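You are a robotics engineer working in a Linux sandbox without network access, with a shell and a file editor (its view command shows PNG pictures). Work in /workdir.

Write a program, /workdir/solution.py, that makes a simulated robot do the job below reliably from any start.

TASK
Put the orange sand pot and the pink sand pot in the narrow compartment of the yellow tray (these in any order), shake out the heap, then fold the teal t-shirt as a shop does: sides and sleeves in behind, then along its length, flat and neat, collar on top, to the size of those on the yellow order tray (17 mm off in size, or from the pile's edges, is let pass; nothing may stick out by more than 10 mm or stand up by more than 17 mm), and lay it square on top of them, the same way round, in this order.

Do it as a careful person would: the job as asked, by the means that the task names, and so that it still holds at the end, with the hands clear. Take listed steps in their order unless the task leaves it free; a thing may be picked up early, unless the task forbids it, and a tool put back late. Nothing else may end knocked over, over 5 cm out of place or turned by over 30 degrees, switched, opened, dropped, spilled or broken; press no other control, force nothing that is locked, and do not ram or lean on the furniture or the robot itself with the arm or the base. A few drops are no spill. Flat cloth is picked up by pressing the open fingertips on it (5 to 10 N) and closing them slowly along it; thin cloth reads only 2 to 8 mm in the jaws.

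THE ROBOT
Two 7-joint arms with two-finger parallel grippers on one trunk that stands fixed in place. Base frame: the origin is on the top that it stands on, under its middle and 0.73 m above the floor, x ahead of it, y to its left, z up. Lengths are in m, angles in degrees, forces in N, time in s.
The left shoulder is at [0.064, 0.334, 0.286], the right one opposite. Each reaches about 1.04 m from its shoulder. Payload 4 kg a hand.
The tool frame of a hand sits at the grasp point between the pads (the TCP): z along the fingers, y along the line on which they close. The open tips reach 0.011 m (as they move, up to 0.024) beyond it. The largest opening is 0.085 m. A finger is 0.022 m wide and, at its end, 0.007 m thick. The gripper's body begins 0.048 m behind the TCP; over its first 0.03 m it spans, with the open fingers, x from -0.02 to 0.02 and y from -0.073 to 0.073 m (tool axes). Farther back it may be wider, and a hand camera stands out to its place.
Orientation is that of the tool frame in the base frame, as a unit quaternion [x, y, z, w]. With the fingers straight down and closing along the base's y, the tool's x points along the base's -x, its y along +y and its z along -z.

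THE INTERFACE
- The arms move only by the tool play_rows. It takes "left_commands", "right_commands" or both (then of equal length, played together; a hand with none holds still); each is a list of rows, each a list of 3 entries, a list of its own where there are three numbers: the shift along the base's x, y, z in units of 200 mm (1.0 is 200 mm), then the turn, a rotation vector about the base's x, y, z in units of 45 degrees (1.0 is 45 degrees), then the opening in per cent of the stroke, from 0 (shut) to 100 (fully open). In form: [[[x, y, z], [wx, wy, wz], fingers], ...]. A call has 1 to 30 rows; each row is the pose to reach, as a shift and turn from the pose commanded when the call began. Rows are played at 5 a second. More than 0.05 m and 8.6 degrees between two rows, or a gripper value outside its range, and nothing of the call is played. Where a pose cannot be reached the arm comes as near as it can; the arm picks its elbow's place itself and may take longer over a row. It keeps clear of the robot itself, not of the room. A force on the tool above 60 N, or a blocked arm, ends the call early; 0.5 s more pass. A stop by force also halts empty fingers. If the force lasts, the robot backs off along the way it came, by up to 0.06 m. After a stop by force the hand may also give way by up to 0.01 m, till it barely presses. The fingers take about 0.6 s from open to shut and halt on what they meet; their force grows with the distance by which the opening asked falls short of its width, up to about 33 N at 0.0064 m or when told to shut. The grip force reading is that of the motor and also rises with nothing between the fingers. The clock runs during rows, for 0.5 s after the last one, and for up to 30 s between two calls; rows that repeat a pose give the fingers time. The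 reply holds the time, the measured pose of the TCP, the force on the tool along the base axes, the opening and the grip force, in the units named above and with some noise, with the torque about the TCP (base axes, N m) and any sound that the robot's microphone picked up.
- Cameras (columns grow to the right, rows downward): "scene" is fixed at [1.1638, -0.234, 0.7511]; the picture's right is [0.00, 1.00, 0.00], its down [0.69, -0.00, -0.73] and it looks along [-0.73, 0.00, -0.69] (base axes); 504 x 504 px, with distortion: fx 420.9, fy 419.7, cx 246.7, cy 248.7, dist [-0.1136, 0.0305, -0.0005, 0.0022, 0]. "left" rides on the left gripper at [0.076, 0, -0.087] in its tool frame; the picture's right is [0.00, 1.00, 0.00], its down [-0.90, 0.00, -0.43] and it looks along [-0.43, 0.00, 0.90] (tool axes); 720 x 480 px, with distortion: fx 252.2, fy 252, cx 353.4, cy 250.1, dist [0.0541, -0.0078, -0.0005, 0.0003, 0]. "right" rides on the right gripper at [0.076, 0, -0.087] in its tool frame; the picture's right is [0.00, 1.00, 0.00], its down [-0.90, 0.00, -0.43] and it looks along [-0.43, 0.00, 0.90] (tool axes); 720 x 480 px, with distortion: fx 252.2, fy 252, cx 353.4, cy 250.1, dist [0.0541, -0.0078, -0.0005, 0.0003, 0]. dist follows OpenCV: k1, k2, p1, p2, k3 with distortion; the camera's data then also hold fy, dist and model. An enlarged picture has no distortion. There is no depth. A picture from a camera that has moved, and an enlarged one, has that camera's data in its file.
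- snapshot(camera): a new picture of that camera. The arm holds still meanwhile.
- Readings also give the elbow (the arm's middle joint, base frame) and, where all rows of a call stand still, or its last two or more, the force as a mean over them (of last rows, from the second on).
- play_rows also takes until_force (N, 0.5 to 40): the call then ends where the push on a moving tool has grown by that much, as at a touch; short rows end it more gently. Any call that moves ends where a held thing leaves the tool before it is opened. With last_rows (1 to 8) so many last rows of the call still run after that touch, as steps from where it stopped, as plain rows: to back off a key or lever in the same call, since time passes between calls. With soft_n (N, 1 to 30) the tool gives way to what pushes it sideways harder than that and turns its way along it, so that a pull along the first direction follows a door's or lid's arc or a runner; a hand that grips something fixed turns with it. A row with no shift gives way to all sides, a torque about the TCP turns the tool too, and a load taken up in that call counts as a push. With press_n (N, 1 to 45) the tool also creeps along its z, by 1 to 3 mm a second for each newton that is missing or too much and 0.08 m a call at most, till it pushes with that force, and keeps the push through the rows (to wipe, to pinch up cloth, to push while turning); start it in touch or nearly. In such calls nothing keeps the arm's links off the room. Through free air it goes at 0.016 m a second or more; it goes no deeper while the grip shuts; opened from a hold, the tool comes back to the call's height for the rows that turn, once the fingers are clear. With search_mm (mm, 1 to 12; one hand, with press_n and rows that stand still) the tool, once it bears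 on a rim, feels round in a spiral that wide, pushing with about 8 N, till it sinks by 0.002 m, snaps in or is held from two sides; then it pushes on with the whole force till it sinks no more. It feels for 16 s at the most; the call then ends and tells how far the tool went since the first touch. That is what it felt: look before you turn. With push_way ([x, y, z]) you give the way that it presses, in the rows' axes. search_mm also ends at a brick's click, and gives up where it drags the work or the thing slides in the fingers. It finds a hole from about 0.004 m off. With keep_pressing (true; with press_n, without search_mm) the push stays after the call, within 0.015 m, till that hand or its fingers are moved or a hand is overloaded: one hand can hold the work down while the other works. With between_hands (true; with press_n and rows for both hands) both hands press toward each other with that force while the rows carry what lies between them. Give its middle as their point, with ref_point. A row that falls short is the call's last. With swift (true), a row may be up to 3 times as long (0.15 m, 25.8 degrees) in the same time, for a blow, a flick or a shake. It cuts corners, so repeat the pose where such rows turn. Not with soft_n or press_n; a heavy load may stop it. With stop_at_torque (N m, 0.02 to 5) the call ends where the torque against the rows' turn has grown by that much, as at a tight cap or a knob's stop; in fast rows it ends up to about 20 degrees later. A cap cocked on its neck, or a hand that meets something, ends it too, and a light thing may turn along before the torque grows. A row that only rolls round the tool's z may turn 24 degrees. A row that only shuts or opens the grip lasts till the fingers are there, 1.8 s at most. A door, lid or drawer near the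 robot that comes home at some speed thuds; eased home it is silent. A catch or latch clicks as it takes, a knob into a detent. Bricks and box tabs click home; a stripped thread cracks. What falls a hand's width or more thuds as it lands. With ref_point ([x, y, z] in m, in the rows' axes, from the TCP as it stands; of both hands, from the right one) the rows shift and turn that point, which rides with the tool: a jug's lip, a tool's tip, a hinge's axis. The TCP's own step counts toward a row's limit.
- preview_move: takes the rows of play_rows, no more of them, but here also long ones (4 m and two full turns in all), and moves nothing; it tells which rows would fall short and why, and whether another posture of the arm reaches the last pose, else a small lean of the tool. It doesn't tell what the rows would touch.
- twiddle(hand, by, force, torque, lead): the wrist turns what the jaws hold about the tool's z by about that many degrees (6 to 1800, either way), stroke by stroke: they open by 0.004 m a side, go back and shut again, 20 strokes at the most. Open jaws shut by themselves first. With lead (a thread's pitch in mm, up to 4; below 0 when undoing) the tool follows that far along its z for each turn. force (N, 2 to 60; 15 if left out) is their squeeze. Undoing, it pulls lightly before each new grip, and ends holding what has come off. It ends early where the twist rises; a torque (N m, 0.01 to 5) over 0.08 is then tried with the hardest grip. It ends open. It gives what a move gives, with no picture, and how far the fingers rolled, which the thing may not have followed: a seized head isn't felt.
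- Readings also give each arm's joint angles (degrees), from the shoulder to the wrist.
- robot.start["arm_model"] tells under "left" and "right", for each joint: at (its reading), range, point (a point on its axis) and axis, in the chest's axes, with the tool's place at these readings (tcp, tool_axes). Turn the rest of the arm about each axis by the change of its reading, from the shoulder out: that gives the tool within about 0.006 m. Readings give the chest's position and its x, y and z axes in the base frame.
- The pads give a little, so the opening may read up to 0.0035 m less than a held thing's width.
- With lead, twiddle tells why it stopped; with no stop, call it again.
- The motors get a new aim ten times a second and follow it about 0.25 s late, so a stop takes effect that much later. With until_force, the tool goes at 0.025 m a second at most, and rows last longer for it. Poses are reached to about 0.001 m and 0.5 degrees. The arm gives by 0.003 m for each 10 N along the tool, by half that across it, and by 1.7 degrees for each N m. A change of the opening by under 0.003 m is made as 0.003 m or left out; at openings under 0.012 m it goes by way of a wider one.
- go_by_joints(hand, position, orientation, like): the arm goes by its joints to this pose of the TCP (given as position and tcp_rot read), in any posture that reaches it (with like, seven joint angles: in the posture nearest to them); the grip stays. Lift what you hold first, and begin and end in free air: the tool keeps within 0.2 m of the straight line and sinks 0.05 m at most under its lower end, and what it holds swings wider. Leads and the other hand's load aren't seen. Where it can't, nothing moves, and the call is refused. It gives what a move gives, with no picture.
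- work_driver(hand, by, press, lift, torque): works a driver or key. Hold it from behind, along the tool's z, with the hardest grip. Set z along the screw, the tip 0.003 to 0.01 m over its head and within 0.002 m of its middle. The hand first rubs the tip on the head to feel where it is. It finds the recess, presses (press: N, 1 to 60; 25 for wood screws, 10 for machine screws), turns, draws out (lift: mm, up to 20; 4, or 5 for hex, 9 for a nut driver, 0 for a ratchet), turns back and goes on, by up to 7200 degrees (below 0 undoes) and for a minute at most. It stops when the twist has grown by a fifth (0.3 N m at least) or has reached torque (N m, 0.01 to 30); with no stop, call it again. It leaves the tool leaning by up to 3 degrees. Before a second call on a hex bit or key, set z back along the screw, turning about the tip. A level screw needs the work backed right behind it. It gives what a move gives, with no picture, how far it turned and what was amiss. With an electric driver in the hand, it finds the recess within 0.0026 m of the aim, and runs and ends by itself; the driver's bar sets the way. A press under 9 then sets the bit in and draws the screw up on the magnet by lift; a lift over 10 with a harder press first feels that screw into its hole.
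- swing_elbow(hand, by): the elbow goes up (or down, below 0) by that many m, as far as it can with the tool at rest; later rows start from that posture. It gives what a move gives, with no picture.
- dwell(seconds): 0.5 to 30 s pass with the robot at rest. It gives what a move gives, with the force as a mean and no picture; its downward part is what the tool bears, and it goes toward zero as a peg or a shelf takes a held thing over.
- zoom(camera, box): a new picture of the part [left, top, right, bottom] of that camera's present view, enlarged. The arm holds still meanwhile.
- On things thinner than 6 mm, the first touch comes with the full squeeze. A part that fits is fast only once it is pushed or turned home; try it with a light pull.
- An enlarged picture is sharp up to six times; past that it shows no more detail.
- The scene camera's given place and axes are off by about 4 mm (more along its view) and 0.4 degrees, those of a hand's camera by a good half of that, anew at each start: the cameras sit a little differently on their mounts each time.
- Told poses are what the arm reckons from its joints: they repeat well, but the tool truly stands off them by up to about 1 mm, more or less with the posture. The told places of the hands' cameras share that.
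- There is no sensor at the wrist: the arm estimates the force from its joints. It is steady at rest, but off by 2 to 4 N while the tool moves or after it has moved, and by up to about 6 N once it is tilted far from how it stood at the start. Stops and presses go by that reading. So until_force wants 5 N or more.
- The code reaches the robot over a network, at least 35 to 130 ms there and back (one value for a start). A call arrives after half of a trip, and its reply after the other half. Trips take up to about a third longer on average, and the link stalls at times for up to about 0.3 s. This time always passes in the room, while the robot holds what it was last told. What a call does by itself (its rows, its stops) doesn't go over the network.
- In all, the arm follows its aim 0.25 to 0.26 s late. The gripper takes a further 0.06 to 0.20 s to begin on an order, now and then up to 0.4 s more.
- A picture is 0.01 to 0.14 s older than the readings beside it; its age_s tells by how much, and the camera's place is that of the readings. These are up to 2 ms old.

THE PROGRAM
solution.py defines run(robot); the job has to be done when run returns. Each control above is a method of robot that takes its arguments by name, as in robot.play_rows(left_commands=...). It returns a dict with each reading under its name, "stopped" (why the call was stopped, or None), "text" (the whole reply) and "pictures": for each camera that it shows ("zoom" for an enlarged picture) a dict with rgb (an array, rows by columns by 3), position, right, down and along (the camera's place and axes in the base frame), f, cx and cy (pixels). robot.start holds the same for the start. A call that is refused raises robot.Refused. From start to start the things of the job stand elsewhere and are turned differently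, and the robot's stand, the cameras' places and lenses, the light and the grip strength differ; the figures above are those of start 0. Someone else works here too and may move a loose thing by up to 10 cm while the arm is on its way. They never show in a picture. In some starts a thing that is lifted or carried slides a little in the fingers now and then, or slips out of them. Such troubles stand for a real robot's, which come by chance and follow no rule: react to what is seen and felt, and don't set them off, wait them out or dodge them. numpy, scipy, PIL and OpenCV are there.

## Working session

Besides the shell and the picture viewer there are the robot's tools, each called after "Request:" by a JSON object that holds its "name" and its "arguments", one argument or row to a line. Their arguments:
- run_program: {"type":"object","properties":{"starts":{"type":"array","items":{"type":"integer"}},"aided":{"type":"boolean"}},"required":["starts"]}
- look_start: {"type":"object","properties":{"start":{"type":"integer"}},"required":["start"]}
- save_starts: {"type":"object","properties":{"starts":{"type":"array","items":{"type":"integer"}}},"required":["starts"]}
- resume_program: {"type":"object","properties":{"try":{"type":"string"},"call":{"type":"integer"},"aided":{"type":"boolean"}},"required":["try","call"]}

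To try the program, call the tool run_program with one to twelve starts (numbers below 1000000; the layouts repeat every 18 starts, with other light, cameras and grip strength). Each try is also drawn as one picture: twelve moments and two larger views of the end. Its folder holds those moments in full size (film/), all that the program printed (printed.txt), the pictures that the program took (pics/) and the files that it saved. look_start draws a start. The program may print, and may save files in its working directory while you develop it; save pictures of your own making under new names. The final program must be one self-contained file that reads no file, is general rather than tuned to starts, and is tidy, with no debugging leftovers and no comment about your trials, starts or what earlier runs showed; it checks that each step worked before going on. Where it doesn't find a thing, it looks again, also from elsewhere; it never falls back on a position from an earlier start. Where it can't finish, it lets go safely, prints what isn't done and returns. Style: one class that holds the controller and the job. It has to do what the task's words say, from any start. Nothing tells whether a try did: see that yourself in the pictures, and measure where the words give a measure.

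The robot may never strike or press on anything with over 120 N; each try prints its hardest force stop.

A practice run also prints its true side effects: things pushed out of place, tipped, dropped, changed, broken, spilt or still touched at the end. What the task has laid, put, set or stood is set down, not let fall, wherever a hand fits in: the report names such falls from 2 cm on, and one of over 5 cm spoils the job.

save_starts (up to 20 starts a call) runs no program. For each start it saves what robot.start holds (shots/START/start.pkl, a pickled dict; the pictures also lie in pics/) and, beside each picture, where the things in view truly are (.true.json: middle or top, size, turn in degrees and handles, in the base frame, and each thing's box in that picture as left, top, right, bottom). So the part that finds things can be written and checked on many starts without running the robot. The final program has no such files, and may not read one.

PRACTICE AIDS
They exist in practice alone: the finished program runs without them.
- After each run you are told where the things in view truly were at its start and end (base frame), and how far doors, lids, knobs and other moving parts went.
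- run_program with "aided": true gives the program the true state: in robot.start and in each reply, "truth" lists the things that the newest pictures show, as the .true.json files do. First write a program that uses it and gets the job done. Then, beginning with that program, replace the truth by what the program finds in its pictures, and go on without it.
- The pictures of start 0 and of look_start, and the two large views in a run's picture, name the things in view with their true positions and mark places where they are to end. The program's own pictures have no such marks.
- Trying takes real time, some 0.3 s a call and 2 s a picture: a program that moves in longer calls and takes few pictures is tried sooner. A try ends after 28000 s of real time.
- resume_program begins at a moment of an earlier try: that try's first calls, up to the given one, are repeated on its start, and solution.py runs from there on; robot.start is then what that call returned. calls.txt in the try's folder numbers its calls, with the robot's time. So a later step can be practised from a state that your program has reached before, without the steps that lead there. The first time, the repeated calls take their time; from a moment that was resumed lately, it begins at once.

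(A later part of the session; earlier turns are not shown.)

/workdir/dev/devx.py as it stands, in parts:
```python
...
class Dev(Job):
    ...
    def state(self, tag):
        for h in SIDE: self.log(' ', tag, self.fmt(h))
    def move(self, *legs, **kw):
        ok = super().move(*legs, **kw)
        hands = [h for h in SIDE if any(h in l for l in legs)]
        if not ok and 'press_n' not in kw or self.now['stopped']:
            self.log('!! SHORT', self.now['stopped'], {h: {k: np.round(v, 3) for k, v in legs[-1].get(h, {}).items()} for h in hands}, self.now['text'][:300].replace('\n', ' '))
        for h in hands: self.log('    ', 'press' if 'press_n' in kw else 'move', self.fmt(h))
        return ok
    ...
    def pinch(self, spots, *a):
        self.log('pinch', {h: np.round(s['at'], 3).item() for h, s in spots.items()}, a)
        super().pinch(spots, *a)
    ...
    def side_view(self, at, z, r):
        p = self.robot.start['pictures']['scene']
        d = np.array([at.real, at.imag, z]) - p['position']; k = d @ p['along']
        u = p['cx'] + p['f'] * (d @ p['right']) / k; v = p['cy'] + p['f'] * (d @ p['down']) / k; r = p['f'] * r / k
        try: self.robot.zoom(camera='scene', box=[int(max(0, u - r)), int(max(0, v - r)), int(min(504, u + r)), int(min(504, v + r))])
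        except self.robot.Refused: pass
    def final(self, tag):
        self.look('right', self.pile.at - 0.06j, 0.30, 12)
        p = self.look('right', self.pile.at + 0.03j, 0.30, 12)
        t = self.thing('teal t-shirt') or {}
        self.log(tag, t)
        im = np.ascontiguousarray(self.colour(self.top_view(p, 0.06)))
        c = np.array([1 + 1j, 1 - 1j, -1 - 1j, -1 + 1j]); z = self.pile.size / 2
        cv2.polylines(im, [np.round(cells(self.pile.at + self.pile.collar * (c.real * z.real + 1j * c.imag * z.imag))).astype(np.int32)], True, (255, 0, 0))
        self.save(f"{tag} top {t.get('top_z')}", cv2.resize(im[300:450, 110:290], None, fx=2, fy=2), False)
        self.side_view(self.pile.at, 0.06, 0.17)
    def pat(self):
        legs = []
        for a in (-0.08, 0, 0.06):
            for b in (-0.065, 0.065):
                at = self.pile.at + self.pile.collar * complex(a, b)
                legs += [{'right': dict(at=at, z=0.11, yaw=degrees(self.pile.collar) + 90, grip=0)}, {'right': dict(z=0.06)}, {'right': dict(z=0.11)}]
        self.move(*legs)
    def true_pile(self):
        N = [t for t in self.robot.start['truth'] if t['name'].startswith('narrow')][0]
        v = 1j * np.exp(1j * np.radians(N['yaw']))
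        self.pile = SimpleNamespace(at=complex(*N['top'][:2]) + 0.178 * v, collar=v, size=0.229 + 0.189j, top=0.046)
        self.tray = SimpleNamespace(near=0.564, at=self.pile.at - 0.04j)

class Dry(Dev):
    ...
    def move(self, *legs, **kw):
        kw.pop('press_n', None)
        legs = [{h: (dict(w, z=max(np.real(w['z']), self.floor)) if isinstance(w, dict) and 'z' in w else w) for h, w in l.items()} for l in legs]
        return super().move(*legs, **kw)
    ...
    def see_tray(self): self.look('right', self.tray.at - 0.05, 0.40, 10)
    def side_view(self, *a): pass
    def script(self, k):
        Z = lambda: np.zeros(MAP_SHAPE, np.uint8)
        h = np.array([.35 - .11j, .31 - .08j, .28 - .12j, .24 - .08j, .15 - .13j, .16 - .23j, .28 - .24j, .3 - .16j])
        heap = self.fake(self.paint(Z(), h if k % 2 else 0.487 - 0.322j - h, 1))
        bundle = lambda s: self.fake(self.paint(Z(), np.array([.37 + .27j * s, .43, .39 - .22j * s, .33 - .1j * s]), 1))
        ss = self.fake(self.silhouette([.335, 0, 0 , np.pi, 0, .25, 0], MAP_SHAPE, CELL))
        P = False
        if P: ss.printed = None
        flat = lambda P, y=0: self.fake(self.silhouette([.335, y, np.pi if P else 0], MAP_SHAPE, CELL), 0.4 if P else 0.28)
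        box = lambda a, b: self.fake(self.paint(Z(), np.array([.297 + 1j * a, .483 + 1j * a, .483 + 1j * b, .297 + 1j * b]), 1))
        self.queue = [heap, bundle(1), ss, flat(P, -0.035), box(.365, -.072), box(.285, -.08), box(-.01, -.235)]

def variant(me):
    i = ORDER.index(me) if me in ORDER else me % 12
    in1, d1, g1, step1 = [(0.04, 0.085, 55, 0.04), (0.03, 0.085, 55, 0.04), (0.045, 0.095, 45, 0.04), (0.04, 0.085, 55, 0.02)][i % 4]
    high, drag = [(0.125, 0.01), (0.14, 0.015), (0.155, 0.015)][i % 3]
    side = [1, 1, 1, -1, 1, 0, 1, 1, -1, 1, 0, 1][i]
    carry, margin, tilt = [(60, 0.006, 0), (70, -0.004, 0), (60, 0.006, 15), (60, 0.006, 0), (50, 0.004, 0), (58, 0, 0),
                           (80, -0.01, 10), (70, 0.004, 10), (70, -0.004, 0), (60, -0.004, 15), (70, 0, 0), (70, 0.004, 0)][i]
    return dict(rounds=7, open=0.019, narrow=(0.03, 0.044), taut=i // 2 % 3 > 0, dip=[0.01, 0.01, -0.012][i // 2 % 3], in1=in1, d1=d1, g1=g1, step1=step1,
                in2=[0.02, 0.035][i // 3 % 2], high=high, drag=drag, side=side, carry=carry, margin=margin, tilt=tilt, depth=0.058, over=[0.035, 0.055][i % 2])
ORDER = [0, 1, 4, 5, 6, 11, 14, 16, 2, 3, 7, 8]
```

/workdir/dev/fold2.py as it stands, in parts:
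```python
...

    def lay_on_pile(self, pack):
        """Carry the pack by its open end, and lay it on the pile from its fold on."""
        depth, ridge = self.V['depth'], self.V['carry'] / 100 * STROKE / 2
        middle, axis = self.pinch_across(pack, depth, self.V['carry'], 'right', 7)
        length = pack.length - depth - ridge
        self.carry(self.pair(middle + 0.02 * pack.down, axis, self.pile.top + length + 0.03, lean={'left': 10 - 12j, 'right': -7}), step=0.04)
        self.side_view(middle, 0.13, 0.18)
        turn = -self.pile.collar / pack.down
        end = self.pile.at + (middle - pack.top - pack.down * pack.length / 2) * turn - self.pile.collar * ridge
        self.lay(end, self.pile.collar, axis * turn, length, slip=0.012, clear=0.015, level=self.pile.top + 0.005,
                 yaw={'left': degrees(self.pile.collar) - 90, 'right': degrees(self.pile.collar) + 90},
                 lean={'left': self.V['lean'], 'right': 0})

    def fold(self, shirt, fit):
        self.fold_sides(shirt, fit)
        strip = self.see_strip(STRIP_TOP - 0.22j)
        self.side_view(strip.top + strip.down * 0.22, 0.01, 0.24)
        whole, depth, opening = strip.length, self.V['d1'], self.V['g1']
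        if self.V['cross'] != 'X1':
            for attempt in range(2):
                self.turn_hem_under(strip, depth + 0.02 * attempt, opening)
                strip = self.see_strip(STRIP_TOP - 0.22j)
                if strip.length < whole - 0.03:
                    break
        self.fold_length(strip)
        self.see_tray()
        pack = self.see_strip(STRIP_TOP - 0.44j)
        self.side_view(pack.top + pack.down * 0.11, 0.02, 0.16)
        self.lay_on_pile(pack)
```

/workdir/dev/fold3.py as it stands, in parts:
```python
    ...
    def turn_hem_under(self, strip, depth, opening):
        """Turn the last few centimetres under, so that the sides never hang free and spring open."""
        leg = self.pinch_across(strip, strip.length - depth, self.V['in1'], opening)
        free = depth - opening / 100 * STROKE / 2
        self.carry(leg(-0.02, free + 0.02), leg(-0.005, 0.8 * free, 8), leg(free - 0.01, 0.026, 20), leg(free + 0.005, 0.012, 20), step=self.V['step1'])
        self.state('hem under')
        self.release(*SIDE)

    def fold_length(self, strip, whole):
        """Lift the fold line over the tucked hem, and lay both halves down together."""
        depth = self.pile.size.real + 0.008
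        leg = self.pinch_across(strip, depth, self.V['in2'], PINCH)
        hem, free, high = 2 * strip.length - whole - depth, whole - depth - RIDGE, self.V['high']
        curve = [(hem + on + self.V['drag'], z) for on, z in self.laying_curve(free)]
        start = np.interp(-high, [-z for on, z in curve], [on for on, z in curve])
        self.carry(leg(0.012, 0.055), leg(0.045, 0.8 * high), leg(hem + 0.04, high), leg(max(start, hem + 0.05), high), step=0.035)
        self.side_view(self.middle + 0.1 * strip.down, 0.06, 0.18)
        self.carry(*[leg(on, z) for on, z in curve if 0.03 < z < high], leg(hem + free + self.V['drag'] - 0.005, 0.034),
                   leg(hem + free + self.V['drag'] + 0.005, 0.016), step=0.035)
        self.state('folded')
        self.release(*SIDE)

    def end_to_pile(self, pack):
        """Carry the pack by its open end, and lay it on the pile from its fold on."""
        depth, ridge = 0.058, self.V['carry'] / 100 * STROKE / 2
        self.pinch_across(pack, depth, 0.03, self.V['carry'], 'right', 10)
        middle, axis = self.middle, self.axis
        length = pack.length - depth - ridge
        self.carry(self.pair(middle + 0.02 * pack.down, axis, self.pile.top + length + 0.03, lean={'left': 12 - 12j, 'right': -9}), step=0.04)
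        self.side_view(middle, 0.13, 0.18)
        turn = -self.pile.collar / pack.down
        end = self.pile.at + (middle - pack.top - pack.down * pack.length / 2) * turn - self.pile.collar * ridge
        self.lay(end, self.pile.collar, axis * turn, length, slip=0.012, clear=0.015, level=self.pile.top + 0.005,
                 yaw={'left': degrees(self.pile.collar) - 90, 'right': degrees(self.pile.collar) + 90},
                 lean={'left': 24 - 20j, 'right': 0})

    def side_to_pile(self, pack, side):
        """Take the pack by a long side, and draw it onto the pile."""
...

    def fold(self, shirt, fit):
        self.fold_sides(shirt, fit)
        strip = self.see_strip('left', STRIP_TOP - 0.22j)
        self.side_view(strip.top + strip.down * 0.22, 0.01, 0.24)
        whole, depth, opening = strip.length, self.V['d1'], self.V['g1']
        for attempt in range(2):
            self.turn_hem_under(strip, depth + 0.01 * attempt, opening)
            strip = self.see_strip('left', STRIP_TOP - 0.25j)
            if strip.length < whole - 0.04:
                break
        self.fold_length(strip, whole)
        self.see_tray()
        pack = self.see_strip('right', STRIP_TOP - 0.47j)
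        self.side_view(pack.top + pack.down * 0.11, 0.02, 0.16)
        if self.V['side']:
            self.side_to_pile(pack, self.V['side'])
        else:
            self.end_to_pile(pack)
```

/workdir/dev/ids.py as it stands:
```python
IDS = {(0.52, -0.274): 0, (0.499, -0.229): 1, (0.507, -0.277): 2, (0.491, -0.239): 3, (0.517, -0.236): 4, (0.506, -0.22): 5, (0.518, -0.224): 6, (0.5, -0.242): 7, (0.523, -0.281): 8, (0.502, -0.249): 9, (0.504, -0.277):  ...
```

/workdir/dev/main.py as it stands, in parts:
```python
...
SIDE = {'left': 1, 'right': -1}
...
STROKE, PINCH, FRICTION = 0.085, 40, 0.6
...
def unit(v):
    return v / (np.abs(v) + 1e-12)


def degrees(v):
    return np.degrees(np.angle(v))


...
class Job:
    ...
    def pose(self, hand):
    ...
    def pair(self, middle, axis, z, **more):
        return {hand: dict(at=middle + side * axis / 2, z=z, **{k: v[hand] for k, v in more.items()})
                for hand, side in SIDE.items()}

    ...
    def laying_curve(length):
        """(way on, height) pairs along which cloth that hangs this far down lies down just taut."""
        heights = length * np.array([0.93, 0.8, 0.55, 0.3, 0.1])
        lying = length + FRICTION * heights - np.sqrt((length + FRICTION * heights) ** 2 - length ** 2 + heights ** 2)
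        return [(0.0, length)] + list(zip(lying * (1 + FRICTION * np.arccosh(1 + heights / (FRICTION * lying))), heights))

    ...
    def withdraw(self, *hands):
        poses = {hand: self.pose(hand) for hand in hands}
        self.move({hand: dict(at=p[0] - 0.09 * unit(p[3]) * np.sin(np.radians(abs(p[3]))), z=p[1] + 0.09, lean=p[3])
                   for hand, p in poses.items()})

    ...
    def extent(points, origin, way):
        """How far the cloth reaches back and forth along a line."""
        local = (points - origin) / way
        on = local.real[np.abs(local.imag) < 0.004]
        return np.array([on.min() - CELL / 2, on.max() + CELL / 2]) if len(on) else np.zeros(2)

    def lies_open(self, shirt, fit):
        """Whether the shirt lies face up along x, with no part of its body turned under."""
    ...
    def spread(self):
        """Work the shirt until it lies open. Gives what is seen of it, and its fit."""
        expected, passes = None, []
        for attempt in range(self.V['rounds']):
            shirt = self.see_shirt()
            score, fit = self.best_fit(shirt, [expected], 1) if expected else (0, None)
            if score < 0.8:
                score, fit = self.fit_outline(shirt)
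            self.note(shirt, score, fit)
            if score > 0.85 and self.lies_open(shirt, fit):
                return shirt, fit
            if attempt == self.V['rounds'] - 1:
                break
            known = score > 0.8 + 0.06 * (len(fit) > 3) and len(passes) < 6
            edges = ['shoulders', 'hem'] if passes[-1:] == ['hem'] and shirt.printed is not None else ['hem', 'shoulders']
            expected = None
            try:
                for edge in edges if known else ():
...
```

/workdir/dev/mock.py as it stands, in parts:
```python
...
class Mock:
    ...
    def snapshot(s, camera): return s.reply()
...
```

View /tmp/m.png

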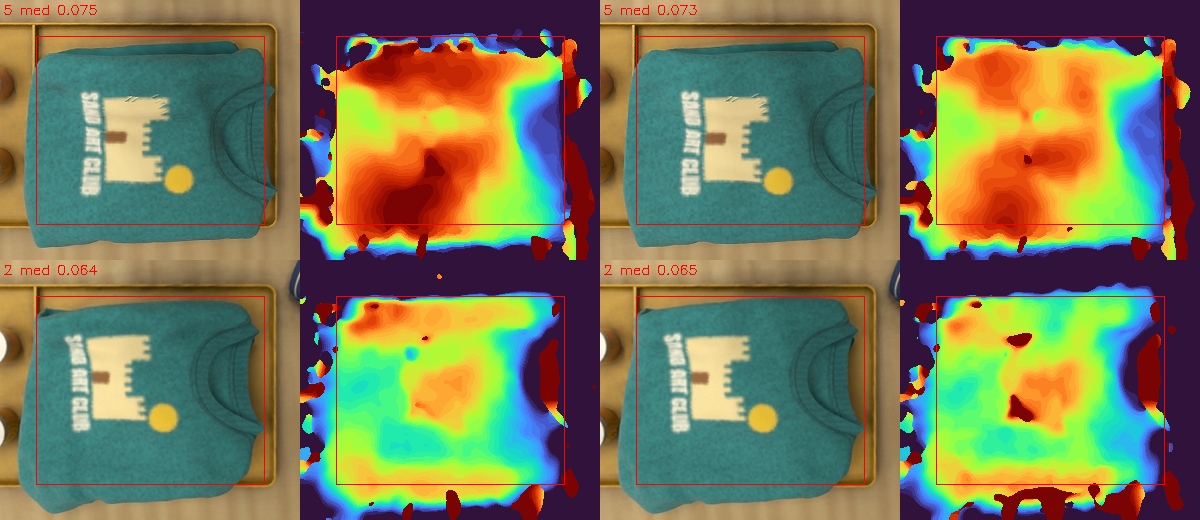

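```bash
cd /workdir/dev; grep -h "] strip" /workdir/runs/013_start{1,5,11,7}/log.txt | cut -c1-200
cp fold3.py fold4.py
python3 - <<'E'
s=open('fold4.py').read()
a=s.index("    def end_to_pile"); b=s.index("    def fold(self")
s=s[:a]+'''    def lay_on_pile(self, pack):
        """Take the pack by its near side, and lay it on the pile from the far side on."""
        across, opening = 1j * pack.down, self.V['carry']
        ridge, spots = opening / 100 * STROKE / 2, {}
        for hand, depth in (('left', self.V['depth']), ('right', pack.length - self.V['foot'])):
            line = pack.top + depth * pack.down
            edge = line + across * self.extent(pack.points, line, across)[0]
            spots[hand] = dict(at=edge + across * (ridge + self.V['margin']), inward=across, yaw=degrees(across) + 180 + 90 * SIDE[hand])
        self.pinch(spots, 0.008, opening)
        self.state('pack held')
        middle, axis = (spots['left']['at'] + spots['right']['at']) / 2, spots['left']['at'] - spots['right']['at']
        turn, way = -self.pile.collar / pack.down, -1j * self.pile.collar
        axis += self.V['stretch'] * unit(axis)
        end = self.pile.at + (middle - pack.top - pack.down * pack.length / 2) * turn + way * (ridge - 0.016) + 0.004 * self.pile.collar
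        yaws = {hand: spot['yaw'] + degrees(turn) for hand, spot in spots.items()}
        top, slip = self.pile.top, self.V['slip']
        length = np.median(pack.widths) - 2 * ridge - self.V['margin']
        self.carry(self.pair(middle + 0.02 * across, axis, 0.06), self.pair(middle + 0.07 * across, axis, 0.13),
                   self.pair(middle + 0.13 * across, axis, top + length + 0.07), step=0.04)
        touch = end + way * (length + slip)
        self.carry(self.pair(touch + 0.02 * way, axis * turn, top + length + 0.07, yaw=yaws), rest=2, step=0.04)
        self.hand_views()
        self.side_view(touch, 0.17, 0.17)
        self.carry(self.pair(touch + 0.02 * way, axis * turn, top + length + 0.035),
                   *[self.pair(touch - way * (on + slip * min(1, 3 * on / length)), axis * turn, top + 0.008 + z) for on, z in self.laying_curve(length)],
                   self.pair(end, axis * turn, top + 0.016), step=0.03)
        self.state('on pile')
        self.side_view(self.pile.at, 0.06, 0.17)
        self.move({hand: dict(at=self.pose(hand)[0] - way * ridge, z=top + 0.019, grip=opening) for hand in SIDE}, step=0.01)
        self.withdraw(*SIDE)

'''+s[b:]
s=s.replace("""        if self.V['side']:
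            self.side_to_pile(pack, self.V['side'])
        else:
            self.end_to_pile(pack)
""","        self.lay_on_pile(pack)\n")
s=s.replace("depth = self.pile.size.real + 0.008","depth = self.pile.size.real - 0.006")
s=s.replace("self.carry(leg(-0.02, free + 0.02), leg(-0.005, 0.8 * free, 8), leg(free - 0.01, 0.026, 20), leg(free + 0.005, 0.012, 20), step=self.V['step1'])",
"t = self.V['tilts']\n        self.carry(leg(-0.02, free + 0.02, t[0]), leg(-0.005, 0.8 * free, t[1]), leg(free - 0.01, 0.026, t[2]), leg(free + 0.005, 0.012, t[3]), step=0.04)")
open('fold4.py','w').write(s)

s=open('main.py').read()
s=s.replace("if score > 0.85 and self.lies_open(shirt, fit):","if passes[-1:] == ['shoulders'] and score > 0.85 and self.lies_open(shirt, fit):")
open('main.py','w').write(s)

s=open('devx.py').read()
a=s.index("def variant"); b=s.index("ORDER = ")
s=s[:a]+'''def variant(me):
    i = ORDER.index(me) if me in ORDER else me % 12
    taut, dip, narrow = [(False, 0.01, (0.036, 0.056)), (True, 0.01, (0.044, 0.064)), (True, -0.012, (0.048, 0.068))][i % 3]
    in1, tilts = [(0.03, (0, 8, 20, 20)), (0.025, (10, 25, 25, 20))][i // 3 % 2]
    high, drag = [(0.135, 0.012), (0.15, 0.015), (0.17, 0.015), (0.15, 0.025)][i % 4]
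    carry, margin, slip = [(60, 0.005, 0.025), (70, -0.004, 0.025), (50, 0.003, 0.025), (60, -0.004, 0.04), (70, 0.004, 0.012), (80, -0.008, 0.025)][i // 2]
    return dict(rounds=7, open=0.023, narrow=narrow, taut=taut, dip=dip, in1=in1, d1=0.085, g1=55, tilts=tilts,
                in2=0.02, high=high, drag=drag, carry=carry, margin=margin, slip=slip, depth=0.058, foot=0.028, stretch=[0, 0.006][i % 2])
'''+s[b:]
s=s.replace("    def final(self, tag):","""    def hand_views(self):
        for h in SIDE: self.robot.snapshot(camera=h)
    def final(self, tag):""")
s=s.replace("    def side_view(self, *a): pass\n","    def side_view(self, *a): pass\n    def hand_views(self): pass\n")
a=s.index("    def pat(self):"); b=s.index("    def true_pile")
s=s[:a]+'''    def pat(self):
        legs = []
        for b in (-0.068, -0.022, 0.022, 0.068):
            for a in (-0.06, 0.02):
                at = self.pile.at + self.pile.collar * complex(a, b)
                legs += [{'right': dict(at=at, z=0.10, yaw=degrees(self.pile.collar) + 90, grip=45)}, {'right': dict(z=0.058)}, {'right': dict(z=0.10)}]
        self.move({'right': dict(legs[0]['right'], z=0.14)}, *legs)
'''+s[b:]
open('devx.py','w').write(s)
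E
cat > mk.sh <<'E'
#!/bin/bash
# usage: mk.sh fold4.py [dry|real]
cd /workdir/dev; cat main.py tray.py $1 ids.py devx.py ${2:-real}.py > ../solution.py
E
chmod +x mk.sh; ./mk.sh fold4.py dry; cat t5.py; python3 t5.py 1 4 5 | tail -30; ./mk.sh fold4.py
```

```text
[245.0 1237s] strip (0.392+0.36j) -91.2 len 0.439 widths [0.176, 0.176, 0.178, 0.176, 0.176, 0.178, 0.18, 0.182, 0.186, 0.186, 0.186, 0.192, 0.192]
[282.7 1448s] strip (0.395+0.277j) -91.9 len 0.358 widths [0.178, 0.178, 0.176, 0.176, 0.176, 0.178, 0.182, 0.182, 0.184, 0.19]
[320.9 1680s] strip (0.378+0.01j) -91.8 len 0.243 widths [0.196, 0.2, 0.2, 0.198, 0.192, 0.192]
[214.9 1086s] strip (0.394+0.365j) -91.7 len 0.44 widths [0.182, 0.184, 0.184, 0.186, 0.184, 0.186, 0.188, 0.19, 0.192, 0.194, 0.192, 0.194, 0.19]
[249.7 1237s] strip (0.396+0.277j) -92.6 len 0.365 widths [0.184, 0.184, 0.184, 0.188, 0.188, 0.188, 0.19, 0.192, 0.196, 0.196]
[287.6 1482s] strip (0.376+0.006j) -92.1 len 0.25 widths [0.2, 0.206, 0.206, 0.202, 0.2, 0.2, 0.2]
[179.1 827s] strip (0.396+0.358j) -91.1 len 0.441 widths [0.198, 0.2, 0.202, 0.202, 0.202, 0.204, 0.206, 0.204, 0.204, 0.202, 0.2, 0.196, 0.186]
[213.7 967s] strip (0.398+0.277j) -91.7 len 0.36 widths [0.2, 0.2, 0.202, 0.202, 0.202, 0.204, 0.204, 0.204, 0.204, 0.206]
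[250.2 1203s] strip (0.382+0.001j) -90.4 len 0.242 widths [0.224, 0.224, 0.218, 0.214, 0.208, 0.208]
[216.8 1109s] strip (0.387+0.361j) -91.7 len 0.444 widths [0.188, 0.194, 0.198, 0.198, 0.196, 0.2, 0.2, 0.202, 0.202, 0.202, 0.202, 0.202, 0.206]
[251.6 1259s] strip (0.384+0.269j) -92.1 len 0.356 widths [0.188, 0.194, 0.198, 0.196, 0.196, 0.198, 0.198, 0.2, 0.2, 0.21]
[284.5 1417s] strip (0.371-0.002j) -89.4 len 0.242 widths [0.226, 0.224, 0.218, 0.212, 0.224, 0.22]
import sys,os; sys.path[:0]=['/workdir','/workdir/dev']; os.chdir('/workdir/tmp')
import solution as S, mock
for i in map(int,sys.argv[1:]):
    print('=====',i); m=mock.Mock(i); S.run(m,0.0); print(m.st['t'],m.n); os.system('grep -E "] pass|SHORT|strip|refit" log.txt | cut -c1-200')
===== 1
  !! 35 ['lay', 'carry'] {'wall': (array([0.092, 0.106, 0.459]), array([0.05, 0.41, 0.7 ]), array([0.09, 0.11, 0.77]))}
  !! 36 ['lay', 'carry'] {'wall': (array([0.115, 0.106, 0.444]), array([0.05, 0.41, 0.7 ]), array([0.11, 0.11, 0.75]))}Traceback (most recent call last):
  File "/workdir/dev/t5.py", line 4, in <module>
    print('=====',i); m=mock.Mock(i); S.run(m,0.0); print(m.st['t'],m.n); os.system('grep -E "] pass|SHORT|strip|refit" log.txt | cut -c1-200')
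                                      ~~~~~^^^^^^^
  File "/workdir/solution.py", line 955, in run
    shirt, fit = s.spread()
                 ~~~~~~~~^^
  File "/workdir/solution.py", line 562, in spread
    self.take_ends(shirt)
    ~~~~~~~~~~~~~~^^^^^^^
  File "/workdir/solution.py", line 436, in take_ends
    shirt = self.see_shirt(other, 0.36 - 0.08 * way)
  File "/workdir/solution.py", line 923, in see_shirt
    return self.queue.pop(0)
           ~~~~~~~~~~~~~~^^^
IndexError: pop from empty list
```

```bash
cd /workdir/dev; sed -i 's/ss, flat(P, -0.035), box(.365/ss, flat(P, -0.035), flat(P, -0.01), box(.365/' devx.py; ./mk.sh fold4.py dry; python3 t5.py 1 4 5 | grep -v "'wall'" | cut -c1-220 | tail -40; ./mk.sh fold4.py
```

```text
===== 1
  !! 78 ['see_shirt', 'look'] {'q7right': (array([ 0.4  , -0.34 ,  0.224]), -170)}
done
[43.8 1s] pass hem
[65.4 1s] pass shoulders
[108.6 1s] strip (0.391+0.367j) -90.0 len 0.44 widths [0.188, 0.188, 0.188, 0.188, 0.188, 0.188, 0.188, 0.188, 0.188, 0.188, 0.188, 0.188, 0.188]
[122.4 2s] strip (0.391+0.287j) -90.0 len 0.368 widths [0.188, 0.188, 0.188, 0.188, 0.188, 0.188, 0.188, 0.188, 0.188, 0.188, 0.188]
[145.8 2s] strip (0.391-0.009j) -90.0 len 0.226 widths [0.188, 0.188, 0.188, 0.188, 0.188, 0.188]
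162.40000000000006 108
===== 4
  !! 78 ['see_shirt', 'look'] {'q7right': (array([ 0.4  , -0.34 ,  0.224]), -170)}
done
[44.8 1s] pass hem
[66.4 1s] pass shoulders
[109.8 2s] strip (0.391+0.367j) -90.0 len 0.44 widths [0.188, 0.188, 0.188, 0.188, 0.188, 0.188, 0.188, 0.188, 0.188, 0.188, 0.188, 0.188, 0.188]
[123.6 2s] strip (0.391+0.287j) -90.0 len 0.368 widths [0.188, 0.188, 0.188, 0.188, 0.188, 0.188, 0.188, 0.188, 0.188, 0.188, 0.188]
[147.2 2s] strip (0.391-0.009j) -90.0 len 0.226 widths [0.188, 0.188, 0.188, 0.188, 0.188, 0.188]
163.80000000000004 108
===== 5
  !! 78 ['see_shirt', 'look'] {'q7right': (array([ 0.4  , -0.34 ,  0.224]), -170)}
done
[43.8 1s] pass hem
[65.4 1s] pass shoulders
[108.2 2s] strip (0.391+0.367j) -90.0 len 0.44 widths [0.188, 0.188, 0.188, 0.188, 0.188, 0.188, 0.188, 0.188, 0.188, 0.188, 0.188, 0.188, 0.188]
[122.2 2s] strip (0.391+0.287j) -90.0 len 0.368 widths [0.188, 0.188, 0.188, 0.188, 0.188, 0.188, 0.188, 0.188, 0.188, 0.188, 0.188]
[145.8 2s] strip (0.391-0.009j) -90.0 len 0.226 widths [0.188, 0.188, 0.188, 0.188, 0.188, 0.188]
162.60000000000005 108
```

Request:
{"name": "run_program", "arguments": {
  "starts": [0,1,4,5,6,11,14,16,2,3,7,8],
  "aided": true
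}}

```text
start 0: the program ran to its end; ended at 57 s after 34 calls; force stops 0; side effects: none; picture: runs/014_start0/film.png
truly, at the start (base frame, m): orange sand pot middle [0.52, -0.274, 0.022], turned -11.0 degrees; narrow compartment of the yellow tray top [0.73, -0.289, 0.004], turned -13.0 degrees; pink sand pot middle [0.506, -0.153, 0.022], turned -1.0 degrees; teal t-shirt middle [0.235, -0.159, 0.032], its own corners (two of the hem, then the upper outer ends) [[0.239, -0.238, 0.001], [0.23, -0.166, 0.001], [0.333, -0.11, 0.001], [0.158, -0.214, 0.001]], the middle of its top edge [0.257, -0.075, 0.005], 20% lying open
truly, at the end (base frame, m): orange sand pot middle [0.503, -0.35, 0.022], turned -8.0 degrees; narrow compartment of the yellow tray top [0.73, -0.289, 0.004], turned -13.0 degrees; pink sand pot middle [0.774, -0.296, 0.026], turned -1.0 degrees; teal t-shirt middle [0.235, -0.159, 0.032], its own corners (two of the hem, then the upper outer ends) [[0.239, -0.238, 0.001], [0.23, -0.166, 0.001], [0.333, -0.11, 0.001], [0.158, -0.214, 0.001]], the middle of its top edge [0.257, -0.075, 0.005], 20% lying open; batik mat middle [0.692, 0.18, 0.024], its own corners [[0.651, 0.261, 0.001], [0.789, 0.179, 0.003], [0.74, 0.238, 0.024], [0.624, 0.122, 0.001]], 22% lying open
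Traceback (most recent call last):
  File "solution.py", line 956, in run
    s.put_pots(); s.log('POTS DONE', s.tray, s.pile)
    ~~~~~~~~~~^^
  File "solution.py", line 643, in put_pots
    raise Failed('a sand pot is nowhere to be seen')
<run_path>.Failed: a sand pot is nowhere to be seen

done

start 1: the program ran to its end; ended at 354 s after 160 calls; force stops 0; side effects: none; picture: runs/014_start1/film.png
truly, at the start (base frame, m): orange sand pot middle [0.499, -0.229, 0.022], turned -12.0 degrees; narrow compartment of the yellow tray top [0.701, -0.303, 0.004], turned -7.0 degrees; pink sand pot middle [0.51, -0.14, 0.022], turned -14.0 degrees; teal t-shirt middle [0.235, -0.159, 0.032], its own corners (two of the hem, then the upper outer ends) [[0.239, -0.238, 0.001], [0.23, -0.166, 0.001], [0.333, -0.11, 0.001], [0.158, -0.214, 0.001]], the middle of its top edge [0.257, -0.075, 0.005], 20% lying open; batik mat middle [0.692, 0.18, 0.024], its own corners [[0.651, 0.261, 0.001], [0.789, 0.179, 0.003], [0.74, 0.238, 0.024], [0.624, 0.122, 0.001]], 22% lying open; folded teal t-shirt middle [0.723, -0.126, 0.035], turned -6.0 degrees; folded teal t-shirt middle [0.721, -0.128, 0.014], turned -7.0 degrees; yellow order tray middle [0.717, -0.168, 0.008], turned -7.0 degrees
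truly, at the end (base frame, m): orange sand pot middle [0.744, -0.305, 0.026], turned -13.0 degrees; narrow compartment of the yellow tray top [0.701, -0.303, 0.004], turned -7.0 degrees; pink sand pot middle [0.699, -0.303, 0.025], turned 95.0 degrees; teal t-shirt middle [0.749, -0.174, 0.046], its own corners (two of the hem, then the upper outer ends) [[0.816, -0.165, 0.019], [0.781, -0.277, 0.006], [0.902, -0.189, 0.001], [0.735, -0.071, 0.046]], the middle of its top edge [0.738, -0.022, 0.047], 42% lying open; folded teal t-shirt middle [0.723, -0.126, 0.035], turned -6.0 degrees; folded teal t-shirt middle [0.721, -0.128, 0.014], turned -7.0 degrees; yellow order tray middle [0.717, -0.168, 0.008], turned -7.0 degrees; batik mat middle [0.692, 0.18, 0.023], its own corners [[0.651, 0.261, 0.001], [0.79, 0.179, 0.003], [0.74, 0.237, 0.023], [0.626, 0.121, 0.001]], 22% lying open
done

start 4: the program ran to its end; ended at 352 s after 160 calls; force stops 0; side effects: none; picture: runs/014_start4/film.png
truly, at the start (base frame, m): orange sand pot middle [0.517, -0.236, 0.022], turned 35.0 degrees; narrow compartment of the yellow tray top [0.741, -0.287, 0.004], turned 3.0 degrees; pink sand pot middle [0.516, -0.164, 0.022], turned -3.0 degrees; teal t-shirt middle [0.235, -0.159, 0.032], its own corners (two of the hem, then the upper outer ends) [[0.239, -0.238, 0.001], [0.23, -0.166, 0.001], [0.333, -0.11, 0.001], [0.158, -0.214, 0.001]], the middle of its top edge [0.257, -0.075, 0.005], 20% lying open; batik mat middle [0.692, 0.18, 0.024], its own corners [[0.651, 0.261, 0.001], [0.789, 0.179, 0.003], [0.74, 0.238, 0.024], [0.624, 0.122, 0.001]], 22% lying open
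truly, at the end (base frame, m): orange sand pot middle [0.79, -0.277, 0.026], turned 36.0 degrees; narrow compartment of the yellow tray top [0.741, -0.287, 0.004], turned 3.0 degrees; pink sand pot middle [0.698, -0.283, 0.026], turned -5.0 degrees; teal t-shirt middle [0.755, -0.122, 0.048], its own corners (two of the hem, then the upper outer ends) [[0.707, -0.024, 0.056], [0.846, -0.079, 0.002], [0.908, -0.094, 0.011], [0.77, -0.067, 0.051]], the middle of its top edge [0.698, -0.007, 0.047], 39% lying open; folded teal t-shirt middle [0.731, -0.109, 0.035], turned 4.0 degrees; folded teal t-shirt middle [0.73, -0.111, 0.014], turned 3.0 degrees; yellow order tray middle [0.733, -0.152, 0.008], turned 3.0 degrees; batik mat middle [0.692, 0.18, 0.023], its own corners [[0.651, 0.261, 0.001], [0.789, 0.178, 0.003], [0.739, 0.236, 0.024], [0.626, 0.12, 0.001]], 22% lying open
done

start 5: the program ran to its end; ended at 60 s after 34 calls; force stops 0; side effects: none; picture: runs/014_start5/film.png
truly, at the start (base frame, m): orange sand pot middle [0.506, -0.22, 0.022], turned -5.0 degrees; narrow compartment of the yellow tray top [0.727, -0.294, 0.004], turned -5.0 degrees; pink sand pot middle [0.517, -0.121, 0.022], turned -5.0 degrees; teal t-shirt middle [0.235, -0.159, 0.032], its own corners (two of the hem, then the upper outer ends) [[0.239, -0.238, 0.001], [0.23, -0.166, 0.001], [0.333, -0.11, 0.001], [0.158, -0.214, 0.001]], the middle of its top edge [0.257, -0.075, 0.005], 20% lying open
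truly, at the end (base frame, m): orange sand pot middle [0.773, -0.3, 0.026], turned -11.0 degrees; narrow compartment of the yellow tray top [0.727, -0.294, 0.004], turned -5.0 degrees; pink sand pot middle [0.595, -0.119, 0.021], turned 67.0 degrees; teal t-shirt middle [0.235, -0.159, 0.032], its own corners (two of the hem, then the upper outer ends) [[0.239, -0.238, 0.001], [0.23, -0.166, 0.001], [0.333, -0.11, 0.001], [0.158, -0.214, 0.001]], the middle of its top edge [0.257, -0.075, 0.005], 20% lying open; batik mat middle [0.692, 0.181, 0.024], its own corners [[0.651, 0.261, 0.001], [0.789, 0.179, 0.003], [0.74, 0.238, 0.024], [0.624, 0.122, 0.001]], 22% lying open
Traceback (most recent call last):
  File "solution.py", line 956, in run
    s.put_pots(); s.log('POTS DONE', s.tray, s.pile)
    ~~~~~~~~~~^^
  File "solution.py", line 643, in put_pots
    raise Failed('a sand pot is nowhere to be seen')
<run_path>.Failed: a sand pot is nowhere to be seen

done

start 6: the program ran to its end; ended at 386 s after 174 calls; force stops 0; side effects: none; picture: runs/014_start6/film.png
truly, at the start (base frame, m): orange sand pot middle [0.518, -0.224, 0.022], turned -27.0 degrees; narrow compartment of the yellow tray top [0.772, -0.28, 0.004], turned 0.0 degrees; pink sand pot middle [0.519, -0.147, 0.022], turned 0.0 degrees; teal t-shirt middle [0.235, -0.159, 0.032], its own corners (two of the hem, then the upper outer ends) [[0.239, -0.238, 0.001], [0.23, -0.166, 0.001], [0.333, -0.11, 0.001], [0.158, -0.214, 0.001]], the middle of its top edge [0.257, -0.075, 0.005], 20% lying open
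truly, at the end (base frame, m): orange sand pot middle [0.823, -0.273, 0.026], turned -27.0 degrees; narrow compartment of the yellow tray top [0.772, -0.28, 0.004], turned 0.0 degrees; pink sand pot middle [0.731, -0.275, 0.026], turned 0.0 degrees; teal t-shirt middle [0.793, -0.116, 0.05], its own corners (two of the hem, then the upper outer ends) [[0.717, -0.04, 0.056], [0.851, -0.113, 0.047], [0.866, -0.096, 0.038], [0.81, -0.062, 0.052]], the middle of its top edge [0.768, 0.012, 0.047], 37% lying open; folded teal t-shirt middle [0.772, -0.102, 0.035], turned 0.0 degrees; folded teal t-shirt middle [0.771, -0.103, 0.014], turned -1.0 degrees; yellow order tray middle [0.772, -0.144, 0.008], turned 0.0 degrees; batik mat middle [0.692, 0.18, 0.024], its own corners [[0.651, 0.261, 0.001], [0.789, 0.179, 0.003], [0.74, 0.238, 0.024], [0.624, 0.122, 0.001]], 22% lying open
done

start 11: the program ran to its end; ended at 386 s after 174 calls; force stops 0; side effects: none; picture: runs/014_start11/film.png
truly, at the start (base frame, m): orange sand pot middle [0.512, -0.262, 0.022], turned 16.0 degrees; narrow compartment of the yellow tray top [0.709, -0.304, 0.004], turned -6.0 degrees; pink sand pot middle [0.516, -0.125, 0.022], turned 26.0 degrees; teal t-shirt middle [0.235, -0.159, 0.032], its own corners (two of the hem, then the upper outer ends) [[0.239, -0.238, 0.001], [0.23, -0.166, 0.001], [0.333, -0.11, 0.001], [0.158, -0.214, 0.001]], the middle of its top edge [0.257, -0.075, 0.005], 20% lying open; folded teal t-shirt middle [0.729, -0.127, 0.035], turned -6.0 degrees; batik mat middle [0.692, 0.18, 0.024], its own corners [[0.651, 0.261, 0.001], [0.789, 0.179, 0.003], [0.74, 0.238, 0.024], [0.624, 0.122, 0.001]], 22% lying open
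truly, at the end (base frame, m): orange sand pot middle [0.755, -0.304, 0.026], turned 17.0 degrees; narrow compartment of the yellow tray top [0.709, -0.304, 0.004], turned -6.0 degrees; pink sand pot middle [0.665, -0.293, 0.026], turned 26.0 degrees; teal t-shirt middle [0.742, -0.155, 0.055], its own corners (two of the hem, then the upper outer ends) [[0.702, -0.054, 0.047], [0.763, -0.163, 0.057], [0.765, -0.154, 0.053], [0.781, -0.09, 0.054]], the middle of its top edge [0.729, -0.021, 0.047], 34% lying open; folded teal t-shirt middle [0.729, -0.127, 0.035], turned -6.0 degrees; folded teal t-shirt middle [0.728, -0.129, 0.014], turned -7.0 degrees; yellow order tray middle [0.724, -0.169, 0.008], turned -6.0 degrees; batik mat middle [0.692, 0.18, 0.023], its own corners [[0.651, 0.261, 0.001], [0.79, 0.179, 0.003], [0.739, 0.236, 0.024], [0.624, 0.122, 0.001]], 22% lying open
done

start 14: the program ran to its end; ended at 356 s after 160 calls; force stops 0; side effects: none; picture: runs/014_start14/film.png
truly, at the start (base frame, m): orange sand pot middle [0.5, -0.237, 0.022], turned 21.0 degrees; narrow compartment of the yellow tray top [0.719, -0.291, 0.004], turned -5.0 degrees; pink sand pot middle [0.511, -0.142, 0.022], turned 5.0 degrees; teal t-shirt middle [0.235, -0.159, 0.032], its own corners (two of the hem, then the upper outer ends) [[0.239, -0.238, 0.001], [0.23, -0.166, 0.001], [0.333, -0.11, 0.001], [0.158, -0.214, 0.001]], the middle of its top edge [0.257, -0.075, 0.005], 20% lying open; folded teal t-shirt middle [0.736, -0.114, 0.035], turned -5.0 degrees
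truly, at the end (base frame, m): orange sand pot middle [0.765, -0.293, 0.026], turned 21.0 degrees; narrow compartment of the yellow tray top [0.719, -0.291, 0.004], turned -5.0 degrees; pink sand pot middle [0.675, -0.283, 0.026], turned 5.0 degrees; teal t-shirt middle [0.764, -0.16, 0.047], its own corners (two of the hem, then the upper outer ends) [[0.818, -0.137, 0.047], [0.806, -0.263, 0.015], [0.9, -0.133, 0.011], [0.773, -0.09, 0.047]], the middle of its top edge [0.721, -0.01, 0.047], 44% lying open; folded teal t-shirt middle [0.736, -0.114, 0.035], turned -5.0 degrees; folded teal t-shirt middle [0.734, -0.116, 0.014], turned -6.0 degrees; yellow order tray middle [0.731, -0.156, 0.008], turned -5.0 degrees; batik mat middle [0.692, 0.18, 0.024], its own corners [[0.651, 0.261, 0.001], [0.79, 0.179, 0.003], [0.74, 0.238, 0.024], [0.624, 0.121, 0.001]], 22% lying open
done

start 16: the program ran to its end; ended at 352 s after 160 calls; force stops 0; side effects: none; picture: runs/014_start16/film.png
truly, at the start (base frame, m): orange sand pot middle [0.5, -0.282, 0.022], turned 5.0 degrees; narrow compartment of the yellow tray top [0.721, -0.29, 0.004], turned -5.0 degrees; pink sand pot middle [0.505, -0.157, 0.022], turned -7.0 degrees; teal t-shirt middle [0.235, -0.159, 0.032], its own corners (two of the hem, then the upper outer ends) [[0.239, -0.238, 0.001], [0.23, -0.166, 0.001], [0.333, -0.11, 0.001], [0.158, -0.214, 0.001]], the middle of its top edge [0.257, -0.075, 0.005], 20% lying open; folded teal t-shirt middle [0.737, -0.113, 0.035], turned -4.0 degrees
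truly, at the end (base frame, m): orange sand pot middle [0.77, -0.291, 0.026], turned 5.0 degrees; narrow compartment of the yellow tray top [0.721, -0.29, 0.004], turned -5.0 degrees; pink sand pot middle [0.679, -0.283, 0.026], turned -7.0 degrees; teal t-shirt middle [0.77, -0.153, 0.047], its own corners (two of the hem, then the upper outer ends) [[0.823, -0.145, 0.047], [0.818, -0.262, 0.017], [0.869, -0.158, 0.006], [0.748, -0.053, 0.046]], the middle of its top edge [0.742, -0.006, 0.047], 42% lying open; folded teal t-shirt middle [0.737, -0.113, 0.035], turned -4.0 degrees; folded teal t-shirt middle [0.735, -0.114, 0.014], turned -5.0 degrees; yellow order tray middle [0.732, -0.155, 0.008], turned -5.0 degrees; batik mat middle [0.692, 0.18, 0.023], its own corners [[0.651, 0.261, 0.001], [0.79, 0.179, 0.003], [0.74, 0.237, 0.024], [0.625, 0.121, 0.001]], 22% lying open
done

start 2: the program ran to its end; ended at 360 s after 163 calls; force stops 0; side effects: none; picture: runs/014_start2/film.png
truly, at the start (base frame, m): orange sand pot middle [0.507, -0.277, 0.022], turned -36.0 degrees; narrow compartment of the yellow tray top [0.732, -0.273, 0.004], turned -7.0 degrees; pink sand pot middle [0.52, -0.151, 0.022], turned -4.0 degrees; teal t-shirt middle [0.253, -0.165, 0.032], its own corners (two of the hem, then the upper outer ends) [[0.249, -0.086, 0.001], [0.258, -0.158, 0.001], [0.155, -0.214, 0.001], [0.33, -0.11, 0.001]], the middle of its top edge [0.231, -0.249, 0.005], 20% lying open
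truly, at the end (base frame, m): orange sand pot middle [0.688, -0.263, 0.026], turned -41.0 degrees; narrow compartment of the yellow tray top [0.732, -0.273, 0.004], turned -7.0 degrees; pink sand pot middle [0.777, -0.274, 0.026], turned -4.0 degrees; teal t-shirt middle [0.335, -0.017, 0.005], its own corners (two of the hem, then the upper outer ends) [[0.55, -0.186, 0.006], [0.566, 0.113, 0.013], [0.25, 0.158, 0.01], [0.224, -0.182, 0.001]], the middle of its top edge [0.146, -0.001, 0.002], 90% lying open; batik mat middle [0.692, 0.18, 0.024], its own corners [[0.651, 0.261, 0.001], [0.789, 0.179, 0.003], [0.74, 0.237, 0.024], [0.624, 0.121, 0.001]], 22% lying open
Traceback (most recent call last):
  File "solution.py", line 957, in run
    shirt, fit = s.spread(); s.log('SPREAD DONE')
                 ~~~~~~~~^^
  File "solution.py", line 568, in spread
    raise Failed('the t-shirt would not lie open')
<run_path>.Failed: the t-shirt would not lie open

done

start 3: the program ran to its end; ended at 358 s after 160 calls; force stops 0; side effects: none; picture: runs/014_start3/film.png
truly, at the start (base frame, m): orange sand pot middle [0.491, -0.239, 0.022], turned -24.0 degrees; narrow compartment of the yellow tray top [0.712, -0.307, 0.004], turned -4.0 degrees; pink sand pot middle [0.506, -0.142, 0.022], turned 4.0 degrees; teal t-shirt middle [0.253, -0.165, 0.032], its own corners (two of the hem, then the upper outer ends) [[0.249, -0.086, 0.001], [0.258, -0.158, 0.001], [0.155, -0.214, 0.001], [0.33, -0.11, 0.001]], the middle of its top edge [0.231, -0.249, 0.005], 20% lying open; folded teal t-shirt middle [0.726, -0.13, 0.035], turned -4.0 degrees; folded teal t-shirt middle [0.724, -0.131, 0.014], turned -5.0 degrees; batik mat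 middle [0.692, 0.18, 0.024], its own corners [[0.651, 0.261, 0.001], [0.789, 0.179, 0.003], [0.74, 0.238, 0.024], [0.624, 0.122, 0.001]], 22% lying open; yellow order tray middle [0.722, -0.172, 0.008], turned -4.0 degrees
truly, at the end (base frame, m): orange sand pot middle [0.758, -0.308, 0.026], turned -24.0 degrees; narrow compartment of the yellow tray top [0.712, -0.307, 0.004], turned -4.0 degrees; pink sand pot middle [0.667, -0.301, 0.026], turned 4.0 degrees; teal t-shirt middle [0.74, -0.147, 0.054], its own corners (two of the hem, then the upper outer ends) [[0.747, -0.063, 0.047], [0.799, -0.087, 0.05], [0.86, -0.194, 0.008], [0.74, -0.069, 0.056]], the middle of its top edge [0.738, -0.019, 0.047], 34% lying open; folded teal t-shirt middle [0.726, -0.13, 0.035], turned -4.0 degrees; folded teal t-shirt middle [0.724, -0.131, 0.014], turned -5.0 degrees; yellow order tray middle [0.722, -0.172, 0.008], turned -4.0 degrees; batik mat middle [0.692, 0.18, 0.023], its own corners [[0.651, 0.261, 0.001], [0.79, 0.179, 0.003], [0.74, 0.236, 0.023], [0.625, 0.121, 0.001]], 22% lying open
done

start 7: the program ran to its end; ended at 350 s after 160 calls; force stops 0; side effects: none; picture: runs/014_start7/film.png
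truly, at the start (base frame, m): orange sand pot middle [0.5, -0.242, 0.022], turned 15.0 degrees; narrow compartment of the yellow tray top [0.692, -0.302, 0.004], turned 2.0 degrees; pink sand pot middle [0.51, -0.123, 0.022], turned 4.0 degrees; teal t-shirt middle [0.253, -0.165, 0.032], its own corners (two of the hem, then the upper outer ends) [[0.249, -0.086, 0.001], [0.258, -0.158, 0.001], [0.155, -0.214, 0.001], [0.33, -0.11, 0.001]], the middle of its top edge [0.231, -0.249, 0.005], 20% lying open; folded teal t-shirt middle [0.685, -0.124, 0.035], turned 3.0 degrees; folded teal t-shirt middle [0.684, -0.126, 0.014], turned 2.0 degrees
truly, at the end (base frame, m): orange sand pot middle [0.737, -0.301, 0.026], turned 14.0 degrees; narrow compartment of the yellow tray top [0.692, -0.302, 0.004], turned 2.0 degrees; pink sand pot middle [0.645, -0.304, 0.026], turned 4.0 degrees; teal t-shirt middle [0.701, -0.138, 0.048], its own corners (two of the hem, then the upper outer ends) [[0.604, -0.035, 0.05], [0.815, -0.078, 0.002], [0.856, -0.118, 0.001], [0.686, -0.082, 0.051]], the middle of its top edge [0.656, -0.025, 0.047], 40% lying open; folded teal t-shirt middle [0.685, -0.124, 0.035], turned 3.0 degrees; folded teal t-shirt middle [0.684, -0.126, 0.014], turned 2.0 degrees; yellow order tray middle [0.686, -0.167, 0.008], turned 2.0 degrees; batik mat middle [0.692, 0.18, 0.023], its own corners [[0.651, 0.261, 0.001], [0.79, 0.179, 0.003], [0.739, 0.235, 0.025], [0.625, 0.121, 0.001]], 22% lying open
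done

start 8: the program ran to its end; ended at 415 s after 188 calls; force stops 0; side effects: none; picture: runs/014_start8/film.png
truly, at the start (base frame, m): orange sand pot middle [0.523, -0.281, 0.022], turned 10.0 degrees; narrow compartment of the yellow tray top [0.753, -0.312, 0.004], turned 3.0 degrees; pink sand pot middle [0.523, -0.173, 0.022], turned 0.0 degrees; teal t-shirt middle [0.253, -0.165, 0.032], its own corners (two of the hem, then the upper outer ends) [[0.249, -0.086, 0.001], [0.258, -0.158, 0.001], [0.155, -0.214, 0.001], [0.33, -0.11, 0.001]], the middle of its top edge [0.231, -0.249, 0.005], 20% lying open; folded teal t-shirt middle [0.744, -0.134, 0.035], turned 4.0 degrees; folded teal t-shirt middle [0.742, -0.136, 0.014], turned 3.0 degrees; yellow order tray middle [0.745, -0.177, 0.008], turned 3.0 degrees; batik mat middle [0.692, 0.181, 0.024], its own corners [[0.651, 0.261, 0.001], [0.789, 0.179, 0.003], [0.74, 0.238, 0.024], [0.624, 0.122, 0.001]], 22% lying open
truly, at the end (base frame, m): orange sand pot middle [0.798, -0.305, 0.026], turned 11.0 degrees; narrow compartment of the yellow tray top [0.753, -0.312, 0.004], turned 3.0 degrees; pink sand pot middle [0.706, -0.311, 0.026], turned -3.0 degrees; teal t-shirt middle [0.765, -0.154, 0.055], its own corners (two of the hem, then the upper outer ends) [[0.716, -0.062, 0.052], [0.77, -0.158, 0.056], [0.776, -0.121, 0.05], [0.784, -0.1, 0.062]], the middle of its top edge [0.725, -0.031, 0.047], 34% lying open; folded teal t-shirt middle [0.744, -0.134, 0.035], turned 4.0 degrees; folded teal t-shirt middle [0.742, -0.136, 0.014], turned 3.0 degrees; yellow order tray middle [0.745, -0.177, 0.008], turned 3.0 degrees; batik mat middle [0.692, 0.18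, 0.023], its own corners [[0.651, 0.261, 0.001], [0.789, 0.179, 0.003], [0.739, 0.236, 0.024], [0.625, 0.121, 0.001]], 22% lying open
done
```

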